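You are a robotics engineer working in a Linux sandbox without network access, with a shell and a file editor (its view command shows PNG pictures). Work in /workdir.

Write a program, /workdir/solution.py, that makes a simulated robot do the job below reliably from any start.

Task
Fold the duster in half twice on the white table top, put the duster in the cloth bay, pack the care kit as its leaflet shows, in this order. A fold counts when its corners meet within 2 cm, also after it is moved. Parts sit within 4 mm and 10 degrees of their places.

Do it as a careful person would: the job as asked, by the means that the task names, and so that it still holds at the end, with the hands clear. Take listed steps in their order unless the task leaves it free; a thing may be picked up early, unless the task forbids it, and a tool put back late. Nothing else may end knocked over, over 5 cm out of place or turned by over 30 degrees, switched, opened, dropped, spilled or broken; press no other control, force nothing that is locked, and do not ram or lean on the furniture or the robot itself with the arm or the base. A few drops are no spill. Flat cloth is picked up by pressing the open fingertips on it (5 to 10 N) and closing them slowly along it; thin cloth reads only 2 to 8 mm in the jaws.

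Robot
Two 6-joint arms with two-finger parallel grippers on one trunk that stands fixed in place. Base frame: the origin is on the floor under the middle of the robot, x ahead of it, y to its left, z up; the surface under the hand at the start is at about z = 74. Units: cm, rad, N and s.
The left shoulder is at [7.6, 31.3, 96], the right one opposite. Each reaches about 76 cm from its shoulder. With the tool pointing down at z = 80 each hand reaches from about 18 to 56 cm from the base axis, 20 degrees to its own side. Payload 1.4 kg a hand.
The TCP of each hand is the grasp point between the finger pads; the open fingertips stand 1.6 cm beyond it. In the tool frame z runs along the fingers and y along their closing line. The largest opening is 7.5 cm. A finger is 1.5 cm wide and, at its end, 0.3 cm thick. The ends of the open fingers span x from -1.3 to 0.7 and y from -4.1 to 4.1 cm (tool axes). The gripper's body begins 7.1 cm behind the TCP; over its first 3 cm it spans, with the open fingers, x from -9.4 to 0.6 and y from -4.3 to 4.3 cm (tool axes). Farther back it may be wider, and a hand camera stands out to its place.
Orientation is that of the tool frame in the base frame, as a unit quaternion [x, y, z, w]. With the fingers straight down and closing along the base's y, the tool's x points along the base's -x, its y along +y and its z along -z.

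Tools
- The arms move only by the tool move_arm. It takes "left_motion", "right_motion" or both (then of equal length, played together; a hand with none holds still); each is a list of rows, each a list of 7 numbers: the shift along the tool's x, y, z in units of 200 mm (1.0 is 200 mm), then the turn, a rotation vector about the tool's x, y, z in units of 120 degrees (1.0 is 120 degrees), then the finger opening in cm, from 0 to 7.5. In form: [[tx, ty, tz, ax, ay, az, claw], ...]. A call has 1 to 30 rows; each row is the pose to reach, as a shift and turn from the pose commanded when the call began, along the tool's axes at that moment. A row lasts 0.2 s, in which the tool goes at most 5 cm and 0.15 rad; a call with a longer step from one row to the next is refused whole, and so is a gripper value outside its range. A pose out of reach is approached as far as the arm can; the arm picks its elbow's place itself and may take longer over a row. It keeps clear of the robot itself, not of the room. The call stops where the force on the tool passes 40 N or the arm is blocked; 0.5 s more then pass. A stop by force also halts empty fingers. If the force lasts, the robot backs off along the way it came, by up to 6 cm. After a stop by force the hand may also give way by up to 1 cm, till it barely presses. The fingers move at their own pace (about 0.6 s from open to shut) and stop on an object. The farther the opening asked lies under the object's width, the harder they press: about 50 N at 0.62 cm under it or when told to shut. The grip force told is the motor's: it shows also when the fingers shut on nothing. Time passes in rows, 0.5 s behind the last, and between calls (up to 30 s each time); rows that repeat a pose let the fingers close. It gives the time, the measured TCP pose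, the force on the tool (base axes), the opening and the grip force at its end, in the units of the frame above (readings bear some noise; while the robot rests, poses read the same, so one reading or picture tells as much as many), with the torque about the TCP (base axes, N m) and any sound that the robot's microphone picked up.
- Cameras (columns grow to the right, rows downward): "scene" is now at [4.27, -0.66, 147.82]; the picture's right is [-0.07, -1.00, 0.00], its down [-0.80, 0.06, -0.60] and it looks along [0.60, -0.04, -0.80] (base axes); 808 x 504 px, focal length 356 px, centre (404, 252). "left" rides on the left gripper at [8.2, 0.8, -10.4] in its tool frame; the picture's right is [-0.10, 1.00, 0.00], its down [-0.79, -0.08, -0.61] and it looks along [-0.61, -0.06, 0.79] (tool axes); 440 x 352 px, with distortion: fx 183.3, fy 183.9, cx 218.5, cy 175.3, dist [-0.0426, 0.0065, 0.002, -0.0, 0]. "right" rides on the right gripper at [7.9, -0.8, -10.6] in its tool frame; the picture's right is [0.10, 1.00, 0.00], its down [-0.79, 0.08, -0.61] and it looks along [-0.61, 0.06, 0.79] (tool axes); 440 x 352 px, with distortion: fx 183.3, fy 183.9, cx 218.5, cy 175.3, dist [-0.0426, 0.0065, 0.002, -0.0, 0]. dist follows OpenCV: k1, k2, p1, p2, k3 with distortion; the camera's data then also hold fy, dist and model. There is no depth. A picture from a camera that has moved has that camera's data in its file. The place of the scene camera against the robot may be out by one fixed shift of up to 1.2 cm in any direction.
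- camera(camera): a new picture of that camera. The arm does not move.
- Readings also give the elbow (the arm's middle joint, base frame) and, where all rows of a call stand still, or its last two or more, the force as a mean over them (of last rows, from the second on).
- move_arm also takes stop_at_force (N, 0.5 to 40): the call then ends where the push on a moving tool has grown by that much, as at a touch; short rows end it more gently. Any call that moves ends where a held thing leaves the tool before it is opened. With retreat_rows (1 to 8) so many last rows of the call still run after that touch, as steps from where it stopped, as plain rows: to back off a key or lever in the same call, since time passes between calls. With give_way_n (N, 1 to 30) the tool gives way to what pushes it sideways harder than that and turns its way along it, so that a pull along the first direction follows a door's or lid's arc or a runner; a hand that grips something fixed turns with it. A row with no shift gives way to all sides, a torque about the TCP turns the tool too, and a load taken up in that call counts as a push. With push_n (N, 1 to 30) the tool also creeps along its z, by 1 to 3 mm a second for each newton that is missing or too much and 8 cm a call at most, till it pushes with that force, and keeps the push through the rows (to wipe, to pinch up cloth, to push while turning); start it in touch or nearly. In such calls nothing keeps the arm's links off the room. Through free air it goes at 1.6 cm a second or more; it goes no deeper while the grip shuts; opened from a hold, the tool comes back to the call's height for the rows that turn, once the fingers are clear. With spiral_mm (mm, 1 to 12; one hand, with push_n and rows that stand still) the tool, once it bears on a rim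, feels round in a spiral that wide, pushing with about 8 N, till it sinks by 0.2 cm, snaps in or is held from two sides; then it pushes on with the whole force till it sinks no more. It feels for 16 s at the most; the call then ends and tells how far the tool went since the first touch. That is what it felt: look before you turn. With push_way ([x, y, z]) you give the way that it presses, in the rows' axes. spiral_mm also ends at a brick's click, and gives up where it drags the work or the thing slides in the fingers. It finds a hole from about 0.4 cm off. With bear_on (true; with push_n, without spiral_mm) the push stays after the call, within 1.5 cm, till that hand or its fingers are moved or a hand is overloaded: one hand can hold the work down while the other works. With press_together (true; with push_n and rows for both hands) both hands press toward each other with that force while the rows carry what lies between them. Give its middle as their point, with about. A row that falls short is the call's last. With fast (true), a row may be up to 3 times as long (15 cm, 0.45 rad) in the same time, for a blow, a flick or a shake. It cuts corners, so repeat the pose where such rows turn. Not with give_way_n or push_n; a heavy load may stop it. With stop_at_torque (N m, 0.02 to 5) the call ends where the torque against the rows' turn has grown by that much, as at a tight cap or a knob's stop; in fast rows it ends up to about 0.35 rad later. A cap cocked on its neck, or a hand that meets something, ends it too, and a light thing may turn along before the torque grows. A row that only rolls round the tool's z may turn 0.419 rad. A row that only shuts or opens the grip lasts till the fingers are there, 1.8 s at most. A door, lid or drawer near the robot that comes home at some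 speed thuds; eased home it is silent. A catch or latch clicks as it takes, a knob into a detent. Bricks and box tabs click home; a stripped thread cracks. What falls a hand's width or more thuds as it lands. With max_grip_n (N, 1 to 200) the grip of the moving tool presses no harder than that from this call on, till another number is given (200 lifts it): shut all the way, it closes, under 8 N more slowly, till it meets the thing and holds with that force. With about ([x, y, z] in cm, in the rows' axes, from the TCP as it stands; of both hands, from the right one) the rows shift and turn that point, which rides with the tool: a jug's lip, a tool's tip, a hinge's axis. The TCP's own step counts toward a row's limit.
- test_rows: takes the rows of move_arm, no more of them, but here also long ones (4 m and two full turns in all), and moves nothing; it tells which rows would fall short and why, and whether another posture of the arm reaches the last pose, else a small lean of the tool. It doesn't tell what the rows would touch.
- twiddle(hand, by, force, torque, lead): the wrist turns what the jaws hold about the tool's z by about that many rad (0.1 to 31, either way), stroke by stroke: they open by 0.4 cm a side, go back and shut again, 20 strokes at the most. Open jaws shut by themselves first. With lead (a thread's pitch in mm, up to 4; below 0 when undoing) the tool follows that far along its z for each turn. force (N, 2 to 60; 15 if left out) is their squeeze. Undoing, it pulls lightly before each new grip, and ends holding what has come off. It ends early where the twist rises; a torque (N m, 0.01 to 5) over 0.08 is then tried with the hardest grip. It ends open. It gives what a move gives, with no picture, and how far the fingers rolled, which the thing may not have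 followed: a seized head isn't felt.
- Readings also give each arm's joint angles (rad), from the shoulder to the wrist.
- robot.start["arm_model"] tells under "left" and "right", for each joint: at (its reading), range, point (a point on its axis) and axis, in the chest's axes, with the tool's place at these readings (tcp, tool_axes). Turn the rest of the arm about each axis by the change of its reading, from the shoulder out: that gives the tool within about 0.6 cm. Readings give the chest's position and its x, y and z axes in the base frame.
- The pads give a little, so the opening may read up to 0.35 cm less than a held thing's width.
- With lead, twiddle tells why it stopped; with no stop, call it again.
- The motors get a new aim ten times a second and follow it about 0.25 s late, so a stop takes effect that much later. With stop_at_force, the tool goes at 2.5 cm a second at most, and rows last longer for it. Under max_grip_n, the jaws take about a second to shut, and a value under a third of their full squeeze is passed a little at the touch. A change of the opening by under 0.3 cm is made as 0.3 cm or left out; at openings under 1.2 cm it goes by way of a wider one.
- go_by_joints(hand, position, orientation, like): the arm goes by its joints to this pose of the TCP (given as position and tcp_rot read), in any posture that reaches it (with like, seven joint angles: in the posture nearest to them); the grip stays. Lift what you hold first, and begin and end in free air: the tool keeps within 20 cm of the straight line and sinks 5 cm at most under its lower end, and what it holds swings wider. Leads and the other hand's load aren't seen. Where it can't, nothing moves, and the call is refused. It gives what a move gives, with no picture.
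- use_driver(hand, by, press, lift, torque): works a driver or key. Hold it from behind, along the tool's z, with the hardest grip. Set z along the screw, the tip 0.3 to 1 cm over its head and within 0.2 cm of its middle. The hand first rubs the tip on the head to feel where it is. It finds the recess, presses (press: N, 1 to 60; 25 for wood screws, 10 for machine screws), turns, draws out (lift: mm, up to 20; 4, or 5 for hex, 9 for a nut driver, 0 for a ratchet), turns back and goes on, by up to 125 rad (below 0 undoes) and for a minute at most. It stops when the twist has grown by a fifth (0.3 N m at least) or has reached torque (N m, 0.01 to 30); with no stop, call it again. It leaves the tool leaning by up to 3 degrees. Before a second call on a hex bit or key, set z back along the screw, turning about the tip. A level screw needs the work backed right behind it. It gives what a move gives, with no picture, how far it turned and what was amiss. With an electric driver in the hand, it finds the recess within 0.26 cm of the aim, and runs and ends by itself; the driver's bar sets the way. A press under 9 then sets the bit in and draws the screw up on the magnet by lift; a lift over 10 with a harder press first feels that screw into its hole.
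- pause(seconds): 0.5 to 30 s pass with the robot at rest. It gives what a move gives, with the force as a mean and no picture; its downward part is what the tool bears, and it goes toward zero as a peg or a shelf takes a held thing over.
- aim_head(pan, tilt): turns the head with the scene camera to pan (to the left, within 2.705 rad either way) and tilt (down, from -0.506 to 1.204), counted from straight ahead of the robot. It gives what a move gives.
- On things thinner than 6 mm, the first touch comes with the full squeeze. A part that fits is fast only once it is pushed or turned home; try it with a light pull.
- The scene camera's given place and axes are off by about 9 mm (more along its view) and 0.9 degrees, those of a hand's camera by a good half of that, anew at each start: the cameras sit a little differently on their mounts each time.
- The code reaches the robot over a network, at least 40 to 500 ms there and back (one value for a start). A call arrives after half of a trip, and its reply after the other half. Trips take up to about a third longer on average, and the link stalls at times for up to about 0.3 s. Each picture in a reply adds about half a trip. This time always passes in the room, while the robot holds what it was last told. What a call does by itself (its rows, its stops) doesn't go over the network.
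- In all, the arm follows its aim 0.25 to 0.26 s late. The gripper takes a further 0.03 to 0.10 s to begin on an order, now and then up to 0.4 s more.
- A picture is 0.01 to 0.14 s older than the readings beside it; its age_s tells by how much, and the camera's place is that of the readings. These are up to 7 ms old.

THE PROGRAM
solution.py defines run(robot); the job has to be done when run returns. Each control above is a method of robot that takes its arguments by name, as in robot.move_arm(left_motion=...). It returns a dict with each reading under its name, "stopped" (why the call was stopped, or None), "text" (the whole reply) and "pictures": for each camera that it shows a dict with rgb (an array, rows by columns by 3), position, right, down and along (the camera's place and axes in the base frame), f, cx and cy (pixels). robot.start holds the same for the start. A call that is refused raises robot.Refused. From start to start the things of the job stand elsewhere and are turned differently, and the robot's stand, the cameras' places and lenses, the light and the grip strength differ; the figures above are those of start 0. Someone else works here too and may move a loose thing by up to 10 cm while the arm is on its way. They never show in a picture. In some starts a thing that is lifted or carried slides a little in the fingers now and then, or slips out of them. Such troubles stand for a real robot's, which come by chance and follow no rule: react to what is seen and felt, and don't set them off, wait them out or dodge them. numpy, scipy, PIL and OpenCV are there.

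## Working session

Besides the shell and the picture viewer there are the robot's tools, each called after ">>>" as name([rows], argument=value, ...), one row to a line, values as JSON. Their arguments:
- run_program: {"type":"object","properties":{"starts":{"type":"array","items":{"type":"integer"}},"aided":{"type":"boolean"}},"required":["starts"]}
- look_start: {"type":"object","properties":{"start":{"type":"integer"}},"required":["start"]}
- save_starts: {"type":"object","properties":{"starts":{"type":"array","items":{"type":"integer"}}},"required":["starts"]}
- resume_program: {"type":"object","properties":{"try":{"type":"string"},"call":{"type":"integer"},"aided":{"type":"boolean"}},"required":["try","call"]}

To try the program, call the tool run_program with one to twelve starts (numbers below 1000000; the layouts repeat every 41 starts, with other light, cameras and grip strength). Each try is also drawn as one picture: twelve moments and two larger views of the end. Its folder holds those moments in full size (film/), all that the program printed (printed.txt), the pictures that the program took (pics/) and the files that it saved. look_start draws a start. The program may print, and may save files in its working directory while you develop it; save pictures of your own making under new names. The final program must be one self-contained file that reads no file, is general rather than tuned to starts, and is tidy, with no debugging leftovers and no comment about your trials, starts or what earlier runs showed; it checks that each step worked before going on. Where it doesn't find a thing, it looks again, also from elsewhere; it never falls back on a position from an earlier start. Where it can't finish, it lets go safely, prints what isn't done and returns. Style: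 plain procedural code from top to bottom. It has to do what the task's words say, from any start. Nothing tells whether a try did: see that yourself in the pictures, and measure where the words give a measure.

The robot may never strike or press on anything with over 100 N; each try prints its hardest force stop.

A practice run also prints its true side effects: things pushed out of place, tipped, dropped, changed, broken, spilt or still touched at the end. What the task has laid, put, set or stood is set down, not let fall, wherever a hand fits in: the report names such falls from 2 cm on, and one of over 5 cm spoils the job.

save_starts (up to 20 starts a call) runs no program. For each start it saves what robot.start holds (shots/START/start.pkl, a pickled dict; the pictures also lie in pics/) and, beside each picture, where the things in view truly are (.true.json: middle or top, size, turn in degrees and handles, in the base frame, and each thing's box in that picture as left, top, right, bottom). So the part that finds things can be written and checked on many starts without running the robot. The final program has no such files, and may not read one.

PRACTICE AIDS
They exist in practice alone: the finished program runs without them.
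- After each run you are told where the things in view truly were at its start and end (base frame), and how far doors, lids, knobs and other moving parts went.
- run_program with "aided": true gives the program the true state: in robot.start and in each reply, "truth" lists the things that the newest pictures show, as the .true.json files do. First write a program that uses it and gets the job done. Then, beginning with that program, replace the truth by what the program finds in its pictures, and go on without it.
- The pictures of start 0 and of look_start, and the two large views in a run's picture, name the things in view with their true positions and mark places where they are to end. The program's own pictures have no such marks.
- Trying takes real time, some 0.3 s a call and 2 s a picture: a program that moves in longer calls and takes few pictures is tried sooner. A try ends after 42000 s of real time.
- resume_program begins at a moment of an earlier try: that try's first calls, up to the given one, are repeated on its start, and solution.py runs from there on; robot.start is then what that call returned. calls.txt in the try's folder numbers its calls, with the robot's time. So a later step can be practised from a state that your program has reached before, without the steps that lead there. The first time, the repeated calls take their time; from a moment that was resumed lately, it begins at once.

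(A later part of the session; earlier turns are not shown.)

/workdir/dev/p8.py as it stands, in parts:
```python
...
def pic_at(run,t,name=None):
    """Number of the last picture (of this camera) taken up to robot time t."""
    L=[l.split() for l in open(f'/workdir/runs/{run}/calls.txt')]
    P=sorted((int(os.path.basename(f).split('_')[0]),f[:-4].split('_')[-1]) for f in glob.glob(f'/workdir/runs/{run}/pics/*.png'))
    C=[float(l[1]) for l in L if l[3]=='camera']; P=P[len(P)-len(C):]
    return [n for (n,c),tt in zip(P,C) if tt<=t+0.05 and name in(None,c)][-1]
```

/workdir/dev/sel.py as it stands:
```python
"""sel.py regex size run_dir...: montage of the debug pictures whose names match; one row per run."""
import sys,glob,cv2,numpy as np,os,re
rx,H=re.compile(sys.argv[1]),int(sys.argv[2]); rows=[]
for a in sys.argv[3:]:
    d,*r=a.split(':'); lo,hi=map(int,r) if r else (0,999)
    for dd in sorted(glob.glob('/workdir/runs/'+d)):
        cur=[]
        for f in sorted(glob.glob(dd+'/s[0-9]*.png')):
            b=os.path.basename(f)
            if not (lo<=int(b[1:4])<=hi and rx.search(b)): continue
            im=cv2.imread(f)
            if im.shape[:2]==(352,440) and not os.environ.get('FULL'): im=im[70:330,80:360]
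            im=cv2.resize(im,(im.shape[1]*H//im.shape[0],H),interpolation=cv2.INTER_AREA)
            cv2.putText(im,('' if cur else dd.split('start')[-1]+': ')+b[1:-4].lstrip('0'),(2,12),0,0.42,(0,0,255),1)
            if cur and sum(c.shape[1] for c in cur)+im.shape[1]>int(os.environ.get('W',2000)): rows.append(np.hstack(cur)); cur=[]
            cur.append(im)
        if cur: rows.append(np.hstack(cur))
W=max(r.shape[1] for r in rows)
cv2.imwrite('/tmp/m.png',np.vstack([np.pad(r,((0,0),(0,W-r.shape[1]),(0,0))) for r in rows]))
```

View /tmp/m.png

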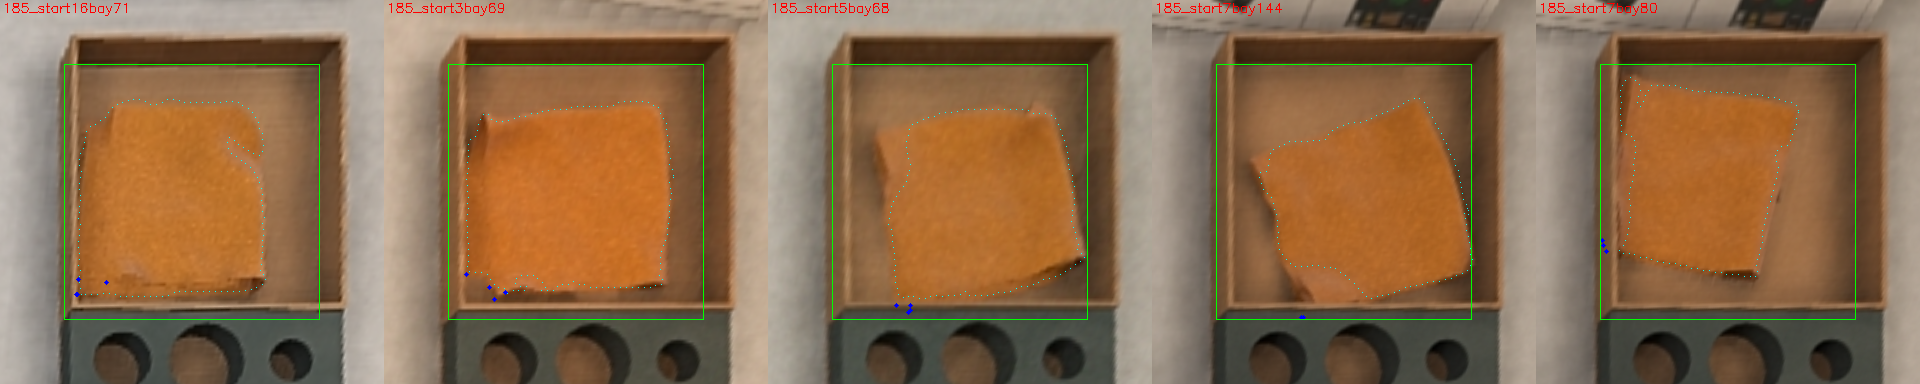

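```bash
cd /workdir/runs; for r in 185_start{3,13,11,9,18,5,7,16,17} 184_start*; do echo "=== $r"; awk '/ START /{p=1} p{print} /pinch right/{p=0}' $r/log.txt | grep -E "bear|pinch" | sed -e 's/bear right//' -e 's/pinch right.*down/down/' | awk '{$1=""; printf "%s;", $0} /down/{printf "\n"}' | cut -c1-330; grep RELEASED $r/log.txt | cut -c8-; done
```

```text
=== 185_start3
 1.00 6.9 [-0.32 -0.07]; 1.00 8.0 [-0.32 -0.05]; 0.95 7.5 [-0.29 -0.07]; -0.04 8.3 [-0.28 -0.06]; down [-0.28 -0.06 -0.18] got [-0.39 1.73 -0.09] gap 0.22 (2, [-2.0, 9.8, -1.5]);
RELEASED (-1.7 0.8 0.1) (1.3 -0.4 0.0) (-0.9 1.5 0.8) max 3.2
=== 185_start13
 1.00 7.3 [-0.41 -0.06]; 1.00 7.9 [-0.39 -0.08]; 0.87 7.1 [-0.35 -0.05]; -0.14 7.4 [-0.35 -0.04]; down [-0.35 -0.04 -0. ] got [0.07 1.65 0.02] gap 0.21 (2, [-2.2, 9.7, -1.8]);
RELEASED (-2.2 0.0 0.9) (2.5 -2.7 0.3) (-0.1 0.1 1.1) max 5.5
=== 185_start11
 1.00 5.9 [-0.43 0. ]; 0.53 6.3 [-0.35 -0.13]; 0.65 8.0 [-0.34 -0.14]; 0.62 8.1 [-0.35 -0.13]; 0.63 7.9 [-0.29 -0.08]; -0.30 8.5 [-0.2 -0.03]; down [-0.2 -0.03 0.15] got [0.31 1.96 0.23] gap 0.09 (1, [-0.5, 10.8, -2.1]);
 1.00 3.8 [0.11 0.14]; 0.70 8.2 [0.15 0.09]; -0.68 8.1 [0.14 0.09]; -0.70 8.1 [0.13 0.08]; -0.59 6.8 [0.11 0.13]; -0.25 7.0 [0.09 0.15]; down [0.09 0.15 0.18] got [0.27 1.49 0.28] gap 0.18 (1, [-2.5, 9.7, -1.9]);
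RELEASED (-2.5 1.2 0.3) (0.1 -0.8 2.0) (-11.2 -13.2 2.7) max 17.5
=== 185_start9
 0.74 9.1 [-0.39 0.08]; 0.97 7.3 [-0.37 0.05]; 0.72 8.5 [-0.36 0.07]; -0.95 7.0 [-0.35 0.05]; -0.53 8.5 [-0.34 0.03]; 0.92 7.8 [-0.33 0.03]; down [-0.33 0.03 0.2 ] got [0.46 1.47 0.3 ] gap 0.2 (3, [-0.8, 11.2, -0.9]);
RELEASED (0.8 0.3 0.4) (3.6 -2.6 -0.4) (3.0 -3.0 -0.2) max 4.5
=== 185_start18
 0.89 7.6 [-0.57 -0.09]; 0.53 8.2 [-0.55 -0.11]; 0.79 8.2 [-0.54 -0.07]; 0.44 6.9 [-0.46 -0.04]; down [-0.46 -0.04 0.17] got [-0.01 1.5 0.2 ] gap 0.23 (3, [0.2, 11.2, -2.0]);
RELEASED (-1.7 1.6 0.8) (0.1 1.8 1.2) (-14.5 -11.9 1.2) max 20.0
=== 185_start5
 1.00 6.6 [-0.42 -0.17]; 0.82 8.4 [-0.43 -0.17]; 0.90 6.7 [-0.39 -0.16]; 1.00 8.8 [-0.4 -0.16]; 0.63 8.4 [-0.39 -0.12]; -0.26 8.5 [-0.27 -0.05]; down [-0.27 -0.05 0.15] got [0.69 2.07 0.24] gap 0.2 (3, [-0.0, 11.8, -2.2]);
RELEASED (-0.6 0.8 0.0) (0.7 0.5 0.0) (-0.5 0.9 0.0) max 1.3
=== 185_start7
 0.56 6.7 [-0.22 -0.11]; 0.87 8.2 [-0.18 -0.14]; 0.78 8.1 [-0.18 -0.09]; 0.78 6.5 [-0.17 0. ]; 0.74 8.0 [-0.17 -0.02]; 0.68 9.7 [-0.16 -0.01]; down [-0.16 -0.01 0.06] got [0.37 2.17 0.14] gap 0.2 (2, [-0.2, 12.0, -1.8]);
 0.92 8.5 [-0.34 0. ]; 1.00 7.8 [-0.31 -0.01]; 0.89 8.6 [-0.3 -0.01]; -0.62 7.7 [-0.29 -0.03]; -0.58 7.8 [-0.29 -0.04]; 0.74 7.5 [-0.31 -0.02]; down [-0.31 -0.02 0.06] got [0.33 1.59 0.26] gap 0.17 (0, [-0.3, 12.4, -1.7]);
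RELEASED (-0.4 1.0 0.3) (-0.2 0.9 0.3) (-0.8 0.3 0.9) max 1.3
RELEASED (0.3 0.5 0.1) (1.4 -0.1 0.3) (1.1 0.1 0.3) max 1.4
=== 185_start16
 0.91 5.7 [-0.31 -0.05]; 0.98 8.5 [-0.23 -0.08]; 0.65 8.3 [-0.23 -0.07]; 0.81 8.2 [-0.23 -0.09]; 0.96 6.8 [-0.23 -0.06]; -1.00 8.7 [-0.21 -0.07]; down [-0.21 -0.07 -0.16] got [ 0.43 2.19 -0.06] gap 0.16 (3, [0.7, 12.2, -1.2]);
RELEASED (0.4 0.3 0.0) (0.1 0.6 0.1) (-1.8 0.5 0.3) max 2.2
=== 185_start17
 0.71 6.5 [-0.36 -0.1 ]; 0.88 7.6 [-0.35 -0.09]; 1.00 8.7 [-0.34 -0.08]; 0.81 7.2 [-0.32 -0.09]; -0.37 7.2 [-0.28 -0.1 ]; down [-0.28 -0.1 -0.02] got [0.27 1.81 0.05] gap 0.24 (3, [0.3, 11.9, -1.3]);
=== 184_start0
 0.63 6.6 [-0.43 -0.14]; 0.81 9.3 [-0.4 -0.15]; 0.72 8.9 [-0.36 -0.17]; 0.76 8.8 [-0.37 -0.15]; 0.61 8.3 [-0.27 -0.04]; 0.84 8.9 [-0.26 -0.04]; down [-0.26 -0.04 0.07] got [0.38 1.63 0.15] gap 0.23 (1, [-1.0, 12.2, -1.9]);
RELEASED (0.1 0.2 0.1) (0.6 -1.6 0.2) (-0.3 -1.0 0.3) max 1.9
=== 184_start10
=== 184_start12
 1.00 7.1 [-0.37 -0.08]; 0.90 6.4 [-0.34 -0.09]; 1.00 8.8 [-0.32 -0.11]; 0.92 7.6 [-0.33 -0.08]; -1.00 7.8 [-0.29 -0.11]; 0.05 8.3 [-0.3 -0.09]; down [-0.3 -0.09 -0.14] got [0.08 1.31 0. ] gap 0.18 (2, [-0.4, 12.2, -1.1]);
RELEASED (-0.0 0.5 0.0) (-1.5 1.8 0.4) (-0.5 2.0 0.6) max 2.3
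=== 184_start15
 0.70 6.4 [-0.34 -0.23]; 0.92 9.7 [-0.33 -0.21]; 0.78 9.1 [-0.28 -0.22]; 0.52 6.9 [-0.24 -0.07]; 0.86 9.3 [-0.19 0.07]; 0.48 6.4 [-0.06 0.13]; down [-0.06 0.13 0.02] got [0.4 1.77 0.05] gap 0.21 (1, [0.4, 11.8, -0.4]);
RELEASED (0.2 0.9 0.1) (0.1 0.8 0.2) (-0.5 0.2 1.3) max 1.6
=== 184_start19
 0.89 8.2 [-0.72 0.05]; 0.60 7.9 [-0.7 0.02]; 0.66 8.7 [-0.61 -0.03]; 0.46 6.9 [-0.58 -0.05]; 0.38 8.4 [-0.35 0.03]; down [-0.35 0.03 0.52] got [0.42 1.48 0.57] gap 0.21 (2, [-1.8, 10.9, -2.2]);
RELEASED (-1.0 0.5 0.3) (1.3 -1.5 2.6) (-1.7 -0.2 1.6) max 3.8
=== 184_start2
 1.00 6.5 [-0.55 -0.08]; 0.61 7.8 [-0.5 -0.09]; 0.82 7.4 [-0.48 -0.1 ]; 0.42 9.2 [-0.48 -0.1 ]; down [-0.48 -0.1 -0.01] got [-0.1 1.08 -0.03] gap 0.21 (2, [-0.2, 11.7, -2.1]);
RELEASED (-0.1 1.5 0.4) (-1.1 1.2 1.2) (-12.2 -3.7 1.5) max 13.2
=== 184_start22
 1.00 7.0 [-0.46 -0.03]; 0.94 9.4 [-0.43 -0.08]; 0.65 9.3 [-0.36 -0.06]; 0.60 8.7 [-0.36 -0.05]; 0.55 8.7 [-0.34 -0.04]; -0.35 8.5 [-0.34 -0.05]; down [-0.34 -0.05 -0.04] got [0.24 1.21 0.01] gap 0.19 (1, [-0.3, 11.7, -2.1]);
RELEASED (-0.5 1.2 0.0) (0.0 1.3 0.0) (-1.4 1.1 0.4) max 1.8
=== 184_start25
=== 184_start28
 1.00 6.9 [-0.24 -0.12]; 0.85 8.0 [-0.24 -0.12]; 0.68 7.4 [-0.25 -0.11]; 0.74 8.5 [-0.24 -0.1 ]; 1.00 7.8 [-0.13 0.01]; -1.00 7.9 [-0.09 0. ]; down [-0.09 0. -0.13] got [ 0.26 1.72 -0.05] gap 0.21 (0, [-0.5, 12.6, -1.7]);
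 0.78 7.4 [-0.34 -0.05]; 1.00 6.9 [-0.32 -0.06]; 0.90 8.4 [-0.32 -0.04]; 0.20 8.3 [-0.32 -0.03]; down [-0.32 -0.03 -0.15] got [-0.11 1.13 -0.1 ] gap 0.0 (0, [-0.5, 12.4, -1.7]);
RELEASED (-0.1 -0.0 0.6) (0.1 -0.2 0.6) (-1.2 -0.3 1.5) max 1.9
RELEASED (0.0 -0.1 0.4) (-0.4 -4.1 0.2) (-1.0 -0.4 1.0) max 4.1
=== 184_start4
 0.52 8.2 [-0.38 0.01]; 0.63 9.8 [-0.26 -0.13]; 0.76 8.0 [-0.31 -0.07]; 0.50 6.7 [-0.27 -0.06]; 0.35 7.4 [-0.27 -0.06]; down [-0.27 -0.06 0.11] got [0.02 1.29 0.11] gap 0.0 (3, [-0.6, 12.1, -2.0]);
RELEASED (0.2 0.1 0.0) (0.1 -1.0 0.2) (-0.2 -0.7 0.7) max 1.2
=== 184_start6
 1.00 7.3 [-0.59 -0.18]; 0.63 9.9 [-0.47 -0.11]; 1.00 8.1 [-0.47 -0.09]; 0.96 9.7 [-0.44 -0.09]; -0.59 7.8 [-0.43 -0.11]; -0.35 7.3 [-0.42 -0.11]; down [-0.42 -0.11 0.17] got [0.39 1.65 0.68] gap 0.18 (3, [-0.8, 12.4, -1.8]);
RELEASED (0.4 0.6 0.1) (-0.1 0.5 0.2) (-0.9 0.8 0.2) max 1.3
=== 184_start8
 1.00 6.4 [-0.38 -0.02]; 1.00 7.7 [-0.3 -0.05]; 0.64 7.9 [-0.28 -0.05]; 0.81 8.7 [-0.24 -0.06]; 0.77 7.4 [-0.25 -0.05]; -0.18 7.8 [-0.22 -0.06]; down [-0.22 -0.06 -0.43] got [ 0.36 1.44 -0.34] gap 0.2 (0, [-2.0, 10.5, -1.4]);
 1.00 6.4 [-0.37 -0.1 ]; 1.00 5.8 [-0.32 -0.12]; 1.00 8.3 [-0.33 -0.1 ]; 0.92 8.5 [-0.3 -0.07]; -0.40 7.9 [-0.27 -0.01]; down [-0.27 -0.01 -0.42] got [ 0.27 1.54 -0.37] gap 0.18 (0, [-1.5, 11.8, -1.5]);
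RELEASED (-1.6 0.9 0.4) (2.2 -2.2 0.8) (-0.5 -0.2 0.6) max 4.9
RELEASED (0.1 0.0 0.0) (-0.6 -1.1 0.6) (-1.0 0.0 0.9) max 1.5
```

```bash
cd /workdir/dev; cat t22.py; python3 t22.py '185*' turned
```

```text
"""t22.py run_glob : crease scoops - top view before, with the fingers' places, and the picture after"""
exec(open('/workdir/dev/p8.py').read())
exec(open('e_cloth.py').read())
import re
ims=[]
for d in sorted(sum([glob.glob('/workdir/runs/'+g) for g in sys.argv[1].split(',')],[]),key=lambda d:(d.split('_start')[0],int(d.split('start')[-1]))):
    run=d.split('/')[-1]
    calls=[(int(l.split()[0]),float(l.split()[1])) for l in open(d+'/calls.txt') if l.split()[-1]=='camera']
    P=sorted((int(os.path.basename(f).split('_')[0]),f) for f in glob.glob(d+'/pics/*.png')); P=[p for p in P if p[0]>0]
    calls=[(p[0],c[1]) for p,c in zip(P[::-1],calls[::-1]) if p[1].endswith('right.png')][::-1]
    tag=None; bears=[]
    if not glob.glob(d+'/state_packet*') and not glob.glob(d+'/state_turned*'): load('174_start1','beside'); tag='beside' if int(run[:3])<184 else None
    for l in open(d+'/log.txt'):
        m=re.search(r'MARK (turned\d+|packet\d+)',l)
        if m: tag=m.group(1); load(run,tag)
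        if 'REJECTED' in l or 'MARK bay' in l: tag=None
        if not tag or not re.search(sys.argv[2],tag): continue
        m=re.search(r'pinch right \[(.*?)\] open (\S+) down \[(.*?)\] got \[(.*?)\] gap (\S+)',l)
        if m:
            t=float(l.split()[0]); k=int(np.argmin([abs(c[1]-t) for c in calls])); f=lambda s:np.array(s.split(),float)
            spot,op,down,got=f(m.group(1)),float(m.group(2)),f(m.group(3)),f(m.group(4))
            v=pic(run,calls[k-1][0],op); K=20
            X,Y=np.meshgrid(spot[0]+4-np.arange(10*K)/K,spot[1]+5-np.arange(9*K)/K,indexing='ij')
            px=project(v,np.stack([X,Y,0*X+74.3],-1)); im=sample(v['rgb'],px)[:,:,::-1].copy()
            M=sample(np.float32(cloth_mask(v,True)),px,0)[int(3.5*K):int(5*K)].mean(0); edge=Y[0][np.nonzero(M>.5)[0].max()] if (M>.5).any() else 0
            P2=lambda q:(int((spot[1]+5-q[1])*K),int((spot[0]+4-q[0])*K))
            for s in(1,-1): q=spot+down[:2]+[0,s*op/2]; cv2.line(im,P2(q+[.7,0]),P2(q-[.7,0]),(255,0,0),2)
            q=spot+got[:2]; cv2.line(im,P2(q+[.7,0]),P2(q-[.7,0]),(0,160,0),1)
            aft=cv2.imread(f'{d}/pics/{calls[k][0]:03d}_right.png')[::-1,::-1][150:300,120:300]; aft=cv2.resize(aft,(240,200),interpolation=cv2.INTER_CUBIC)
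            im=np.uint8(255*(np.hstack([im,aft])/255.)**.75); txt='%s d%.1f>%.1f g%s'%(run.replace('_start','/'),spot[1]+down[1]+op/2-edge,spot[1]+got[1]+float(m.group(5))/2-edge,m.group(5))
            print(txt, 'cam y %.1f z %.1f'%(v['pose'][0][1]-edge,v['pose'][0][2]-74)); cv2.putText(im,txt,(2,14),0,.55,(0,0,255),2); ims.append(im)
cols=4; ims+=[ims[0]*0]*(-len(ims)%cols)
cv2.imwrite('/tmp/m.png',np.vstack([np.hstack(ims[i:i+cols]) for i in range(0,len(ims),cols)]))
185/3 d2.4>2.4 g0.22 cam y 0.8 z 14.9
185/5 d2.5>2.8 g0.2 cam y 0.9 z 15.8
185/7 d2.4>2.8 g0.2 cam y 0.3 z 15.2
185/7 d2.5>2.3 g0.17 cam y 0.9 z 15.4
185/9 d2.6>2.2 g0.2 cam y 0.8 z 15.6
185/11 d2.5>2.7 g0.09 cam y 0.5 z 15.7
185/11 d2.6>2.1 g0.18 cam y 1.0 z 16.6
185/13 d2.5>2.4 g0.21 cam y 0.5 z 15.5
185/16 d2.5>2.9 g0.16 cam y 0.8 z 15.8
185/17 d2.5>2.6 g0.24 cam y 1.0 z 16.2
185/18 d2.5>2.2 g0.23 cam y 1.4 z 15.8
```

View /tmp/m.png

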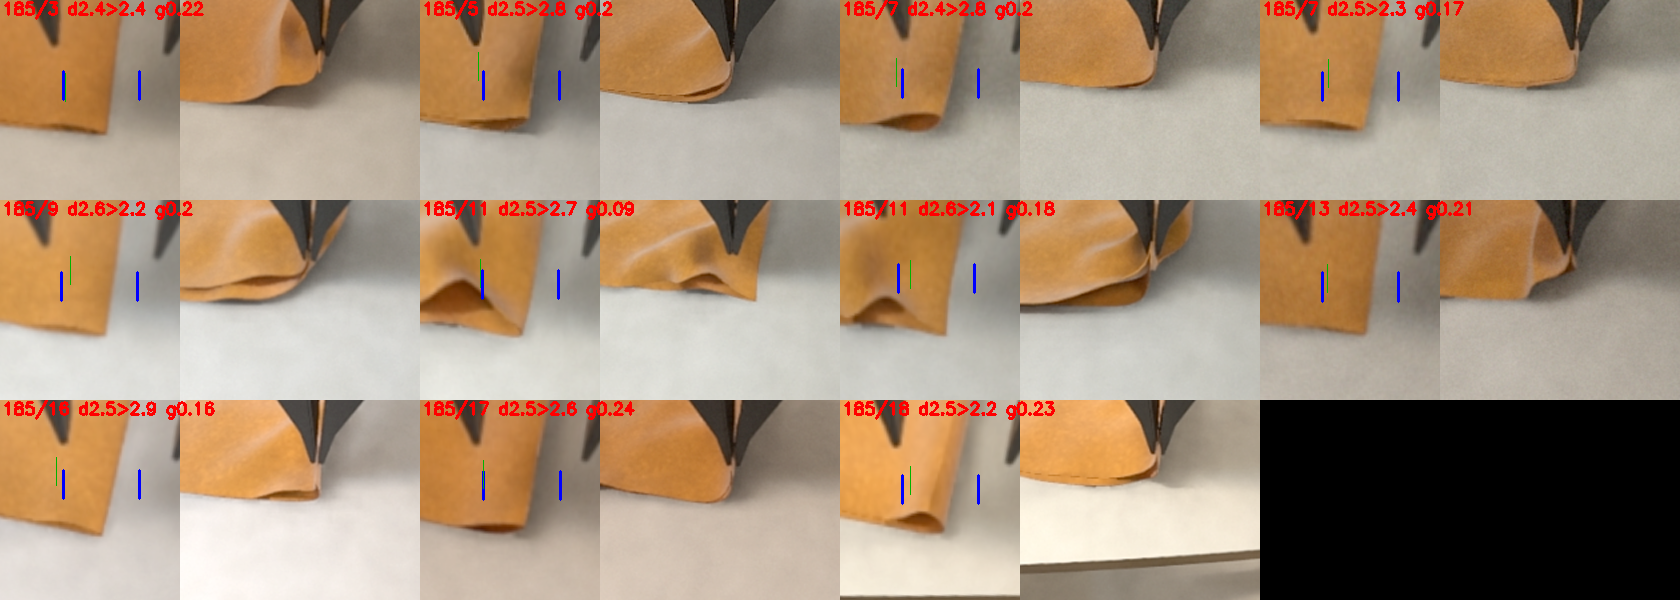

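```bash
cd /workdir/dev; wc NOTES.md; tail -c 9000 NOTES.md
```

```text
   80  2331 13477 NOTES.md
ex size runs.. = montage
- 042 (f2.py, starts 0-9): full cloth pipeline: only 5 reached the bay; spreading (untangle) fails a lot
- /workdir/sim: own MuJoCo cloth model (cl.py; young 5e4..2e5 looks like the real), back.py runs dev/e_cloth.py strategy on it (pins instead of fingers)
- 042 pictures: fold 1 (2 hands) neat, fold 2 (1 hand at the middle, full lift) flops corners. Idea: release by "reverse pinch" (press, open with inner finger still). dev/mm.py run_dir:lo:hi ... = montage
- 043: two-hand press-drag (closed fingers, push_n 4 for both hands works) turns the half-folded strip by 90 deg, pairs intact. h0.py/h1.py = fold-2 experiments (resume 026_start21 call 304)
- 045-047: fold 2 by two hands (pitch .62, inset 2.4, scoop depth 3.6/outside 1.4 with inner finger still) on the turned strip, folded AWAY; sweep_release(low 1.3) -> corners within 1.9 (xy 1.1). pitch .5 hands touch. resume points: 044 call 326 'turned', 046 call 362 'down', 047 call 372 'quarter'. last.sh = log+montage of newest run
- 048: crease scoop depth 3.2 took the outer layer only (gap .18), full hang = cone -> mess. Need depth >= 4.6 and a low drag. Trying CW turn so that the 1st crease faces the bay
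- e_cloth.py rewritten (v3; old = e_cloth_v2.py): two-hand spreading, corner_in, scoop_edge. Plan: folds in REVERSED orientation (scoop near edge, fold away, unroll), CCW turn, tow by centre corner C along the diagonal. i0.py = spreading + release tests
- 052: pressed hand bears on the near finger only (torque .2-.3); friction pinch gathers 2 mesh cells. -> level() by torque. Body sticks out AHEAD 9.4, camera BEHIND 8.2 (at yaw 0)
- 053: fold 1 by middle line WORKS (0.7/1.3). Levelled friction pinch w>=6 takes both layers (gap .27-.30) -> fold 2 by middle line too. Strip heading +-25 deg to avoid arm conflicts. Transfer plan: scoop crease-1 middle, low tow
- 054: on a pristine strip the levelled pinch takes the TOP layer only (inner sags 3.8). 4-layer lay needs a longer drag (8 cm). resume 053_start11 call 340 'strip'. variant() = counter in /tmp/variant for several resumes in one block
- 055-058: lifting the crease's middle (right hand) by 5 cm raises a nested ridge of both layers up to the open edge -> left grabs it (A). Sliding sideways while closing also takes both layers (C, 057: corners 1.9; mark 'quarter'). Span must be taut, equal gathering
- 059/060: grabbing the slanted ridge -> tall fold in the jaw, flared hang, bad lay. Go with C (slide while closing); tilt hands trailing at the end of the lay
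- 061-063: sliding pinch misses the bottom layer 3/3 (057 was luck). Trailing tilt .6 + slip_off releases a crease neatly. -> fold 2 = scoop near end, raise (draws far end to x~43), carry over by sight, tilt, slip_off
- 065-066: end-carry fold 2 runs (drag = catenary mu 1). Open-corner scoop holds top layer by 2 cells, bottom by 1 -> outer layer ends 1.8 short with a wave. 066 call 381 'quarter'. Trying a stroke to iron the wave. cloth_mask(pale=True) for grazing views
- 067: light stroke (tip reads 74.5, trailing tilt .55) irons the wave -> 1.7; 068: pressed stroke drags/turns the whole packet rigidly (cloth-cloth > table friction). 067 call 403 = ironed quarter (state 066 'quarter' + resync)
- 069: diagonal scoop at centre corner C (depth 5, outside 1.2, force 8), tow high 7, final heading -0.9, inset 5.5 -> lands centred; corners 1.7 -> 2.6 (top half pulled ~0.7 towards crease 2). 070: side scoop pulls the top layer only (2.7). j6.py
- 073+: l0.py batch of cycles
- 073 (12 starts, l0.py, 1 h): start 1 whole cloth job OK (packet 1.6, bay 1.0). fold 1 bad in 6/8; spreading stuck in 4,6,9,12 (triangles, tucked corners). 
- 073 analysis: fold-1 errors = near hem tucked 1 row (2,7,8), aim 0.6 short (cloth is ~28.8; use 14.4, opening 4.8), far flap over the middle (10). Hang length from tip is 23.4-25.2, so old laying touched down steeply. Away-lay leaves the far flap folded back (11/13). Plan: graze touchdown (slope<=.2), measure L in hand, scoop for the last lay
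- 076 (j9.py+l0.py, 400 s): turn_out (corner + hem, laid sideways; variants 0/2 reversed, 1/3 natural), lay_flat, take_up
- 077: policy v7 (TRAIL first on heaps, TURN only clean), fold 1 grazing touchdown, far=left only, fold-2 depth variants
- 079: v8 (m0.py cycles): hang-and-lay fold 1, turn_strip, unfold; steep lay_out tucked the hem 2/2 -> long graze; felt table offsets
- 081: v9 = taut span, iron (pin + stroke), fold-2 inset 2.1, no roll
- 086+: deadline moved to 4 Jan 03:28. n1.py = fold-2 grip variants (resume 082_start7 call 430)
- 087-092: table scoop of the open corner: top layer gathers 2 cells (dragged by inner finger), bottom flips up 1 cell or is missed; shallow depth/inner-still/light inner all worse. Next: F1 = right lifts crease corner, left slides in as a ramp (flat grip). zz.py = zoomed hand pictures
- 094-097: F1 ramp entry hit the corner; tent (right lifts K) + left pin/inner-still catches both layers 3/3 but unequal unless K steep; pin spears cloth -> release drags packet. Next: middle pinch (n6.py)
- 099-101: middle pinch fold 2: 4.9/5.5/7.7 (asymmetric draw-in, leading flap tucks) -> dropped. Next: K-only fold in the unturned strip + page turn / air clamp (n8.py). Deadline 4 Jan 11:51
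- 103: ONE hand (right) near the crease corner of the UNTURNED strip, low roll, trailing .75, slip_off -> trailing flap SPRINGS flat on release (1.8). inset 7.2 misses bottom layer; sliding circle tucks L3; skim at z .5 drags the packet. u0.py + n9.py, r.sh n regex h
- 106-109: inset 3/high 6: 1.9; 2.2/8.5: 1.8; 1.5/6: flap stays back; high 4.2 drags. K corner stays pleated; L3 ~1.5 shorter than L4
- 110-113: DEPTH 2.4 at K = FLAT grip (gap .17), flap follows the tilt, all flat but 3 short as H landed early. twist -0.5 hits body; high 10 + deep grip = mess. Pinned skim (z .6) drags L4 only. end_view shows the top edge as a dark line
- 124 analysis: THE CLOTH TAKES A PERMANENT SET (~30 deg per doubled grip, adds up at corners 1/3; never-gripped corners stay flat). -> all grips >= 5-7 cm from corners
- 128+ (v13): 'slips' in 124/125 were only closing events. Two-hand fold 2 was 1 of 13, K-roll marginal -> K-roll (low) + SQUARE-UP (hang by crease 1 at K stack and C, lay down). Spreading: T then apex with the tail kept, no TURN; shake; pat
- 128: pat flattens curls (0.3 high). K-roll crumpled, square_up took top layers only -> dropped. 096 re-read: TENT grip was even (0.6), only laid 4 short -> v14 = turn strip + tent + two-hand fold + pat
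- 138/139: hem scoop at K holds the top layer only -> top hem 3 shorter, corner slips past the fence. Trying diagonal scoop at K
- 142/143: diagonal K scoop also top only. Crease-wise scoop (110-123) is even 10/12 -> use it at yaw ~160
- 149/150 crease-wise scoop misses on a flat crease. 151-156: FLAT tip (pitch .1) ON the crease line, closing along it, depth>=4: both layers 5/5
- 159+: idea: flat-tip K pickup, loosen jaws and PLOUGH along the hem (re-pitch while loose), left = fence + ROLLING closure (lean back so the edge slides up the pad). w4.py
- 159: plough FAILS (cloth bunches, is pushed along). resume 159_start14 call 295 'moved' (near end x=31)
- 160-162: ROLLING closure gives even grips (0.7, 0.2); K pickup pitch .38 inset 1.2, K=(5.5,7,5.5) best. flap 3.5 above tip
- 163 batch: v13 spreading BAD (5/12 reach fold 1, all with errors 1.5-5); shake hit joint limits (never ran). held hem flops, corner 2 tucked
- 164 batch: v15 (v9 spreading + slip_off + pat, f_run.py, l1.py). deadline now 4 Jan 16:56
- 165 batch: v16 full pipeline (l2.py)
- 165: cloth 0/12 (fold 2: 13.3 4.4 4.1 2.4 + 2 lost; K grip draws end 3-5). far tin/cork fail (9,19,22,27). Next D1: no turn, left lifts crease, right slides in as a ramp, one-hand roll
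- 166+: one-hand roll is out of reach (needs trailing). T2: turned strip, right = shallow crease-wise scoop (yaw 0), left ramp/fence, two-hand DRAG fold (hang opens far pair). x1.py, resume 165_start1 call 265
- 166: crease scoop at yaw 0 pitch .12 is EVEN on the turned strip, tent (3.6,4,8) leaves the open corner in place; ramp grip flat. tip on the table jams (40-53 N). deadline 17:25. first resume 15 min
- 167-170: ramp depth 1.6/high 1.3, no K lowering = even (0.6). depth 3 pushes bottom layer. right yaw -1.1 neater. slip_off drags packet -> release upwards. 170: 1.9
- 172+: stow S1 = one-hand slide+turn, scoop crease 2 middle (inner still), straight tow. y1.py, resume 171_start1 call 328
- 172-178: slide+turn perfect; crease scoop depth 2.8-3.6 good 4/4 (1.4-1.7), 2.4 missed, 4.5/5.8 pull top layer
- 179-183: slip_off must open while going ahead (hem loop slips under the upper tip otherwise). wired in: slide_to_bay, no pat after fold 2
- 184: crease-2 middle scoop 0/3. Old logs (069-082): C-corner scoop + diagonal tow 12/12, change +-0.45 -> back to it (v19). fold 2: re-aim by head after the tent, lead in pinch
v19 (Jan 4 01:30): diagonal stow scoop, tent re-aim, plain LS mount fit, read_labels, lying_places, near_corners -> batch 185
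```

```bash
cd /workdir/dev; cat > t29.py <<'EOF'
"""t29.py K x0,y0,x1,y1 run:time:cam ... zoomed pictures"""
exec(open('p8.py').read())
K=float(sys.argv[1]); x0,y0,x1,y1=map(int,sys.argv[2].split(',')); ims=[]
for a in sys.argv[3:]:
    run,t,c=a.split(':'); run=run.replace('/','_start'); n=pic_at(run,float(t),c)
    im=cv2.imread(glob.glob(f'/workdir/runs/{run}/pics/{n:03d}_{c}.png')[0]); im=im if c=='scene' else im[::-1,::-1]
    im=cv2.resize(np.uint8(255*(im[y0:y1,x0:x1]/255.)**.8),None,fx=K,fy=K,interpolation=cv2.INTER_CUBIC); cv2.putText(im,a,(2,14),0,.5,(0,0,255),1); ims.append(im)
cols=max(1,min(len(ims),1950//ims[0].shape[1])); ims+=[ims[0]*0]*(-len(ims)%cols)
cv2.imwrite('/tmp/m.png',np.vstack([np.hstack(ims[i:i+cols]) for i in range(0,len(ims),cols)]))
EOF
python3 t29.py 2.2 0,100,290,320 185/3:464.5:right 185/3:477.4:right 185/3:490.8:left 185/13:821.7:right 185/13:834:right 185/13:847.7:left 185/9:524.1:right 185/9:540.2:right 185/9:555:left
```

```text
(no output)
```

View /tmp/m.png

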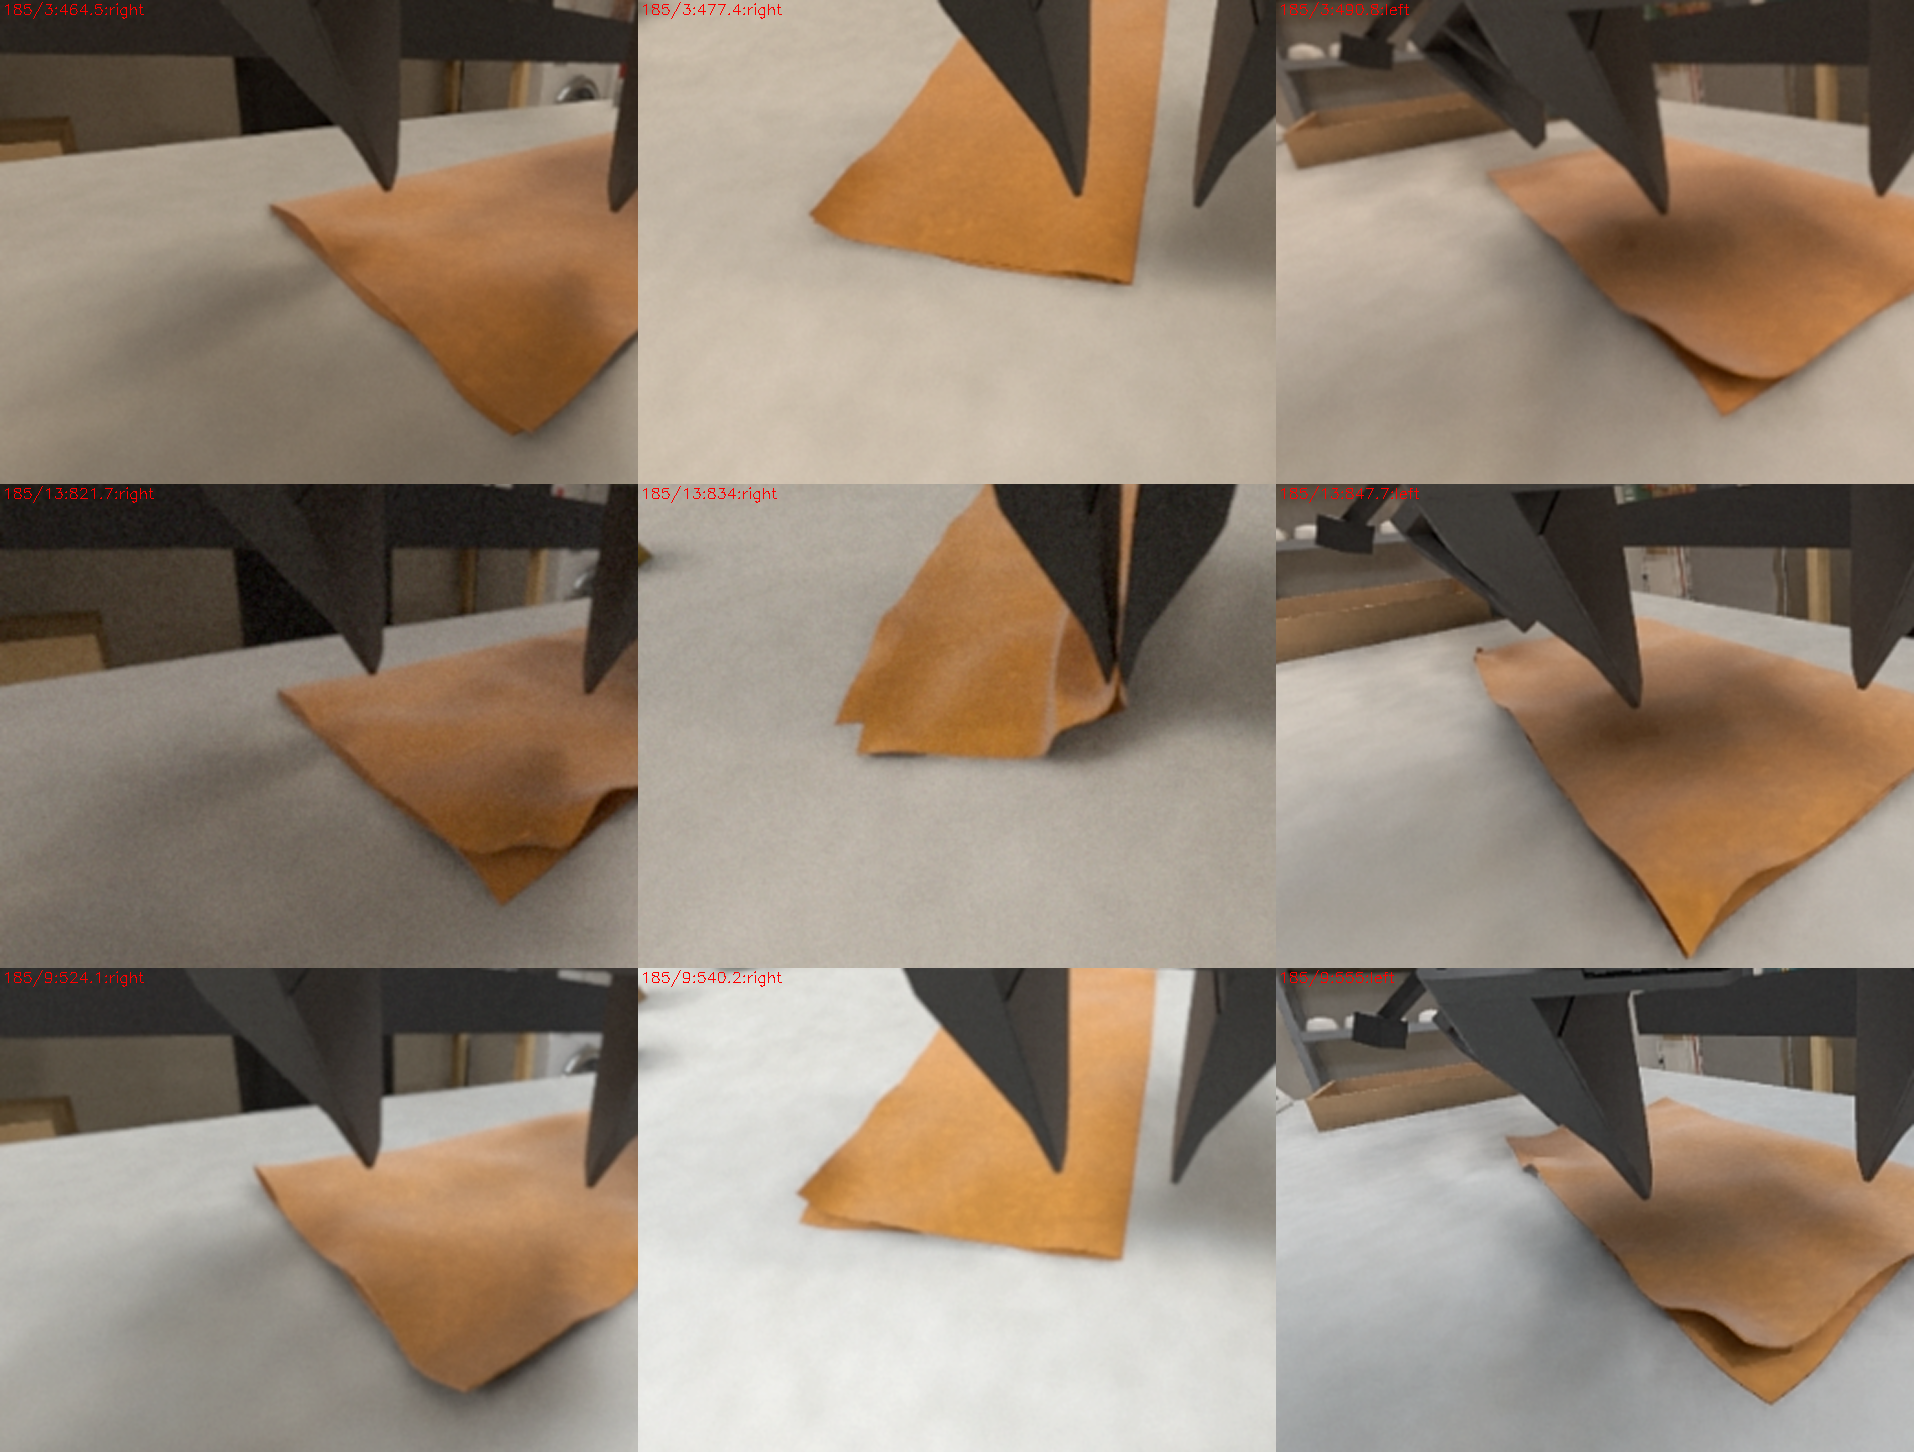

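```bash
cd /workdir/dev; W=1950 python3 sel.py 'T(trail|tail|ends|turn|edge)' 160 185_start20 185_start11:0:58 185_start14 185_start1 185_start18:0:52 185_start13:0:50; awk '$1>880' ../runs/185_start14/log.txt | grep -v bear | head -50 | cut -c1-220
```

```text
 888.5    pinch left [31.9 16.2] open 5.2 down [-0.11  0.11 -0.16] got [ 2.04 -0.09 -0.15] gap 0.18 (0, [0.1, 1.1, 0.5])
 888.5    pinch right [ 29.97 -10.05] open 5.2 down [-0.05 -0.27 -0.12] got [ 2.   -0.22 -0.05] gap 0.18 (1, [-0.2, -0.8, -0.1])
 888.5    edge 29.34 span 26.70 True 0.18 0.18
 900.5 corner left 0.55 [43.  14.9] [0. 0.] 0.00 (3, array([-3.2, -2.4])) 
 900.5 corner right 0.76 [ 43.  -13.9] [-0.2  0. ] 0.03 (2, array([-0.6, -0.3])) 
 900.5 FAR False 0.0 ([[33.9, 14.7, 80.9], [33.4, -14.2, 80.3], [42.1, -14.6, 74.9], [39.7, 12.1, 75.6]], 0.5, 82.0)
 904.1 taut at 26.4 0.18 0.18
 912.8 corner left 0.67 [54.72 14.45] [-0.8 -0.5] -0.08 (0, array([-2.7, -0.3])) 
 912.8 corner right 0.69 [ 54.72 -14.35] [-2.  -0.4] 0.08 (1, array([-2.6,  0.3])) 
 912.8 SMOOTH ([[51.1, 13.3, 75.5], [50.0, -14.8, 75.2], [27.3, -14.7, 74.1], [31.2, 11.8, 74.1]], 0.86, 75.5)
 918.0    pat levels {'left': np.float64(0.20597911529387147), 'right': np.float64(0.7101230419685578)} [[-2.2, 0.6, -0.9], [-1.8, -0.7, 2.5]]
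 922.2 corner left 0.66 [53.92 13.95] [-0.3  0. ] 0.05 (0, array([-1.5, -0.3])) 
 922.2 corner right 0.61 [ 52.72 -14.75] [-0.2 -0.6] -0.11 (1, array([-2.8,  0.7])) 
 934.5 top 58 loop ([[52.0, 13.3, 75.9], [49.4, -15.1, 74.9], [27.4, -14.7, 74.1], [31.2, 11.8, 74.1]], 0.87, 75.9) area 725 [28.5, 22.0, 26.8, 20.9, 37.3, 32.5]
 934.5 top 59 edge ([[52.0, 13.3, 75.9], [49.4, -15.1, 74.9], [27.4, -14.7, 74.1], [31.2, 11.8, 74.1]], 0.87, 75.9) area 725 [28.5, 22.0, 26.8, 20.9, 37.3, 32.5]
 934.5 EDGE False
 936.2 MARK edge59
 942.4 corner left 0.58 [27.91 14.9 ] [0. 0.] 0.00 (3, array([ 3.4, -2.7])) BLUNT
 942.4 corner right 0.81 [ 27.42 -13.73] [-0.1 -0.2] 0.06 (2, array([ 0.2, -0.4])) 
 958.6    pinch left [29.12  9.62] open 5.2 down [-0.08  0.11 -0.17] got [ 1.84  0.03 -0.12] gap 0.67 (3, [0.1, 2.8, -0.8])
 958.6    pinch right [ 28.71 -12.41] open 5.2 down [ 0.02 -0.15 -0.15] got [ 1.8  -0.09 -0.09] gap 0.22 (2, [-0.3, -1.5, -0.0])
 958.6    edge 28.83 span 22.79 False 0.67 0.22
 961.7 taut at 22.7 0.67 0.22
 970.6 corner left 0.55 [54.83 14.49] [0. 0.] 0.00 (3, array([ 1.3, -0.4])) 
 970.6 corner right 0.55 [ 54.83 -14.31] [0. 0.] 0.00 (2, array([2.7, 0.9])) 
 970.6 SMOOTH ([[31.4, 17.6, 74.6], [29.5, -11.8, 74.1], [57.4, -13.8, 75.6], [56.0, 13.7, 77.8]], 0.92, 80.2)
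 978.2 top 64 loop ([[30.7, 35.2, 81.5], [37.6, 29.8, 74.1], [34.9, 51.6, 77.3], [20.9, 49.3, 96.9]], 0.3, 99.4) area 53 [11.5, 22.2, 24.2, 23.1, 17.4, 34.3]
 978.2 top 65 trail ([[25.9, 49.6, 74.2], [37.6, 29.9, 74.1], [34.8, 51.6, 77.2], [20.7, 49.5, 96.9]], 0.29, 99.4) area 53 [22.9, 22.1, 24.3, 23.3, 9.6, 34.5]
 978.2 TRAIL
 991.9    pinch left [34.07 50.6 ] open 4.6 down [-0.04 -0.25 -0.22] got [ 0.5  -0.51 -0.25] gap 0.0 (2, [1.2, 0.4, -1.7])
1008.6    PLAY stopped in row 13 (left hand): the held thing left the tool; the commanded pose is now the measured one []
1010.8    pinch left [34.07 50.6 ] open 5.4 down [-0.02  0.06 -0.32] got [ 0.03  0.01 -0.24] gap 0.0 (2, [0.3, 0.3, -2.7])
1027.8    pinch left [34.07 50.6 ] open 6.2 down [-0.13 -0.09 -0.34] got [-0.08  0.05 -0.32] gap 0.0 (2, [0.1, 0.3, -1.5])
1029.1 LOST 6.96 1.48 ['work_on_duster', 'spread_more', 'by_point', 'take_up']
1031.7 top 66 loop ([[21.3, 48.8, 75.3], [37.6, 30.9, 74.3], [34.3, 50.3, 74.3], [20.0, 50.0, 76.4]], 0.34, 85.7) area 57 [24.2, 19.7, 14.5, 2.1, 13.1, 26.1]
1031.7 Not done: folding the duster and putting it in the cloth bay (time).
1033.0 moved? bottle 0.10883777417578111 0.5961334055111861
1033.0 search bottle 1 0.31 [18.1 44.8 76.3] [31.4, 37.7, 79.6]
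1045.8 search bottle 3 [31.4, 37.7, 79.6]
1054.5 search bottle 5 [31.4, 37.7, 79.6]
1092.1 search bottle 7 [31.4, 37.7, 79.6]
1131.6 search bottle 9 [31.4, 37.7, 79.6]
1171.9 search bottle 11 None
1209.6 search bottle 13 None
1249.2 search bottle 15 None
1249.2 Not done: packing the part 'pot' (the part 'bottle' is not to be found).
1283.4 moved? cork 0.08883569060383688 0.7165008900029392
1283.4 search cork 1 0.25 [ 46.2 -22.9  77.8] 0.21 [ 46.3 -22.5  76.9] 0.21 [ 46.7 -23.2  78.6] 0.26 [ 47.6 -23.8  77.7] None
1290.5 search cork 3 None
1300.6 search cork 5 0.31 [ 37.2 -26.7  76.2] None
```

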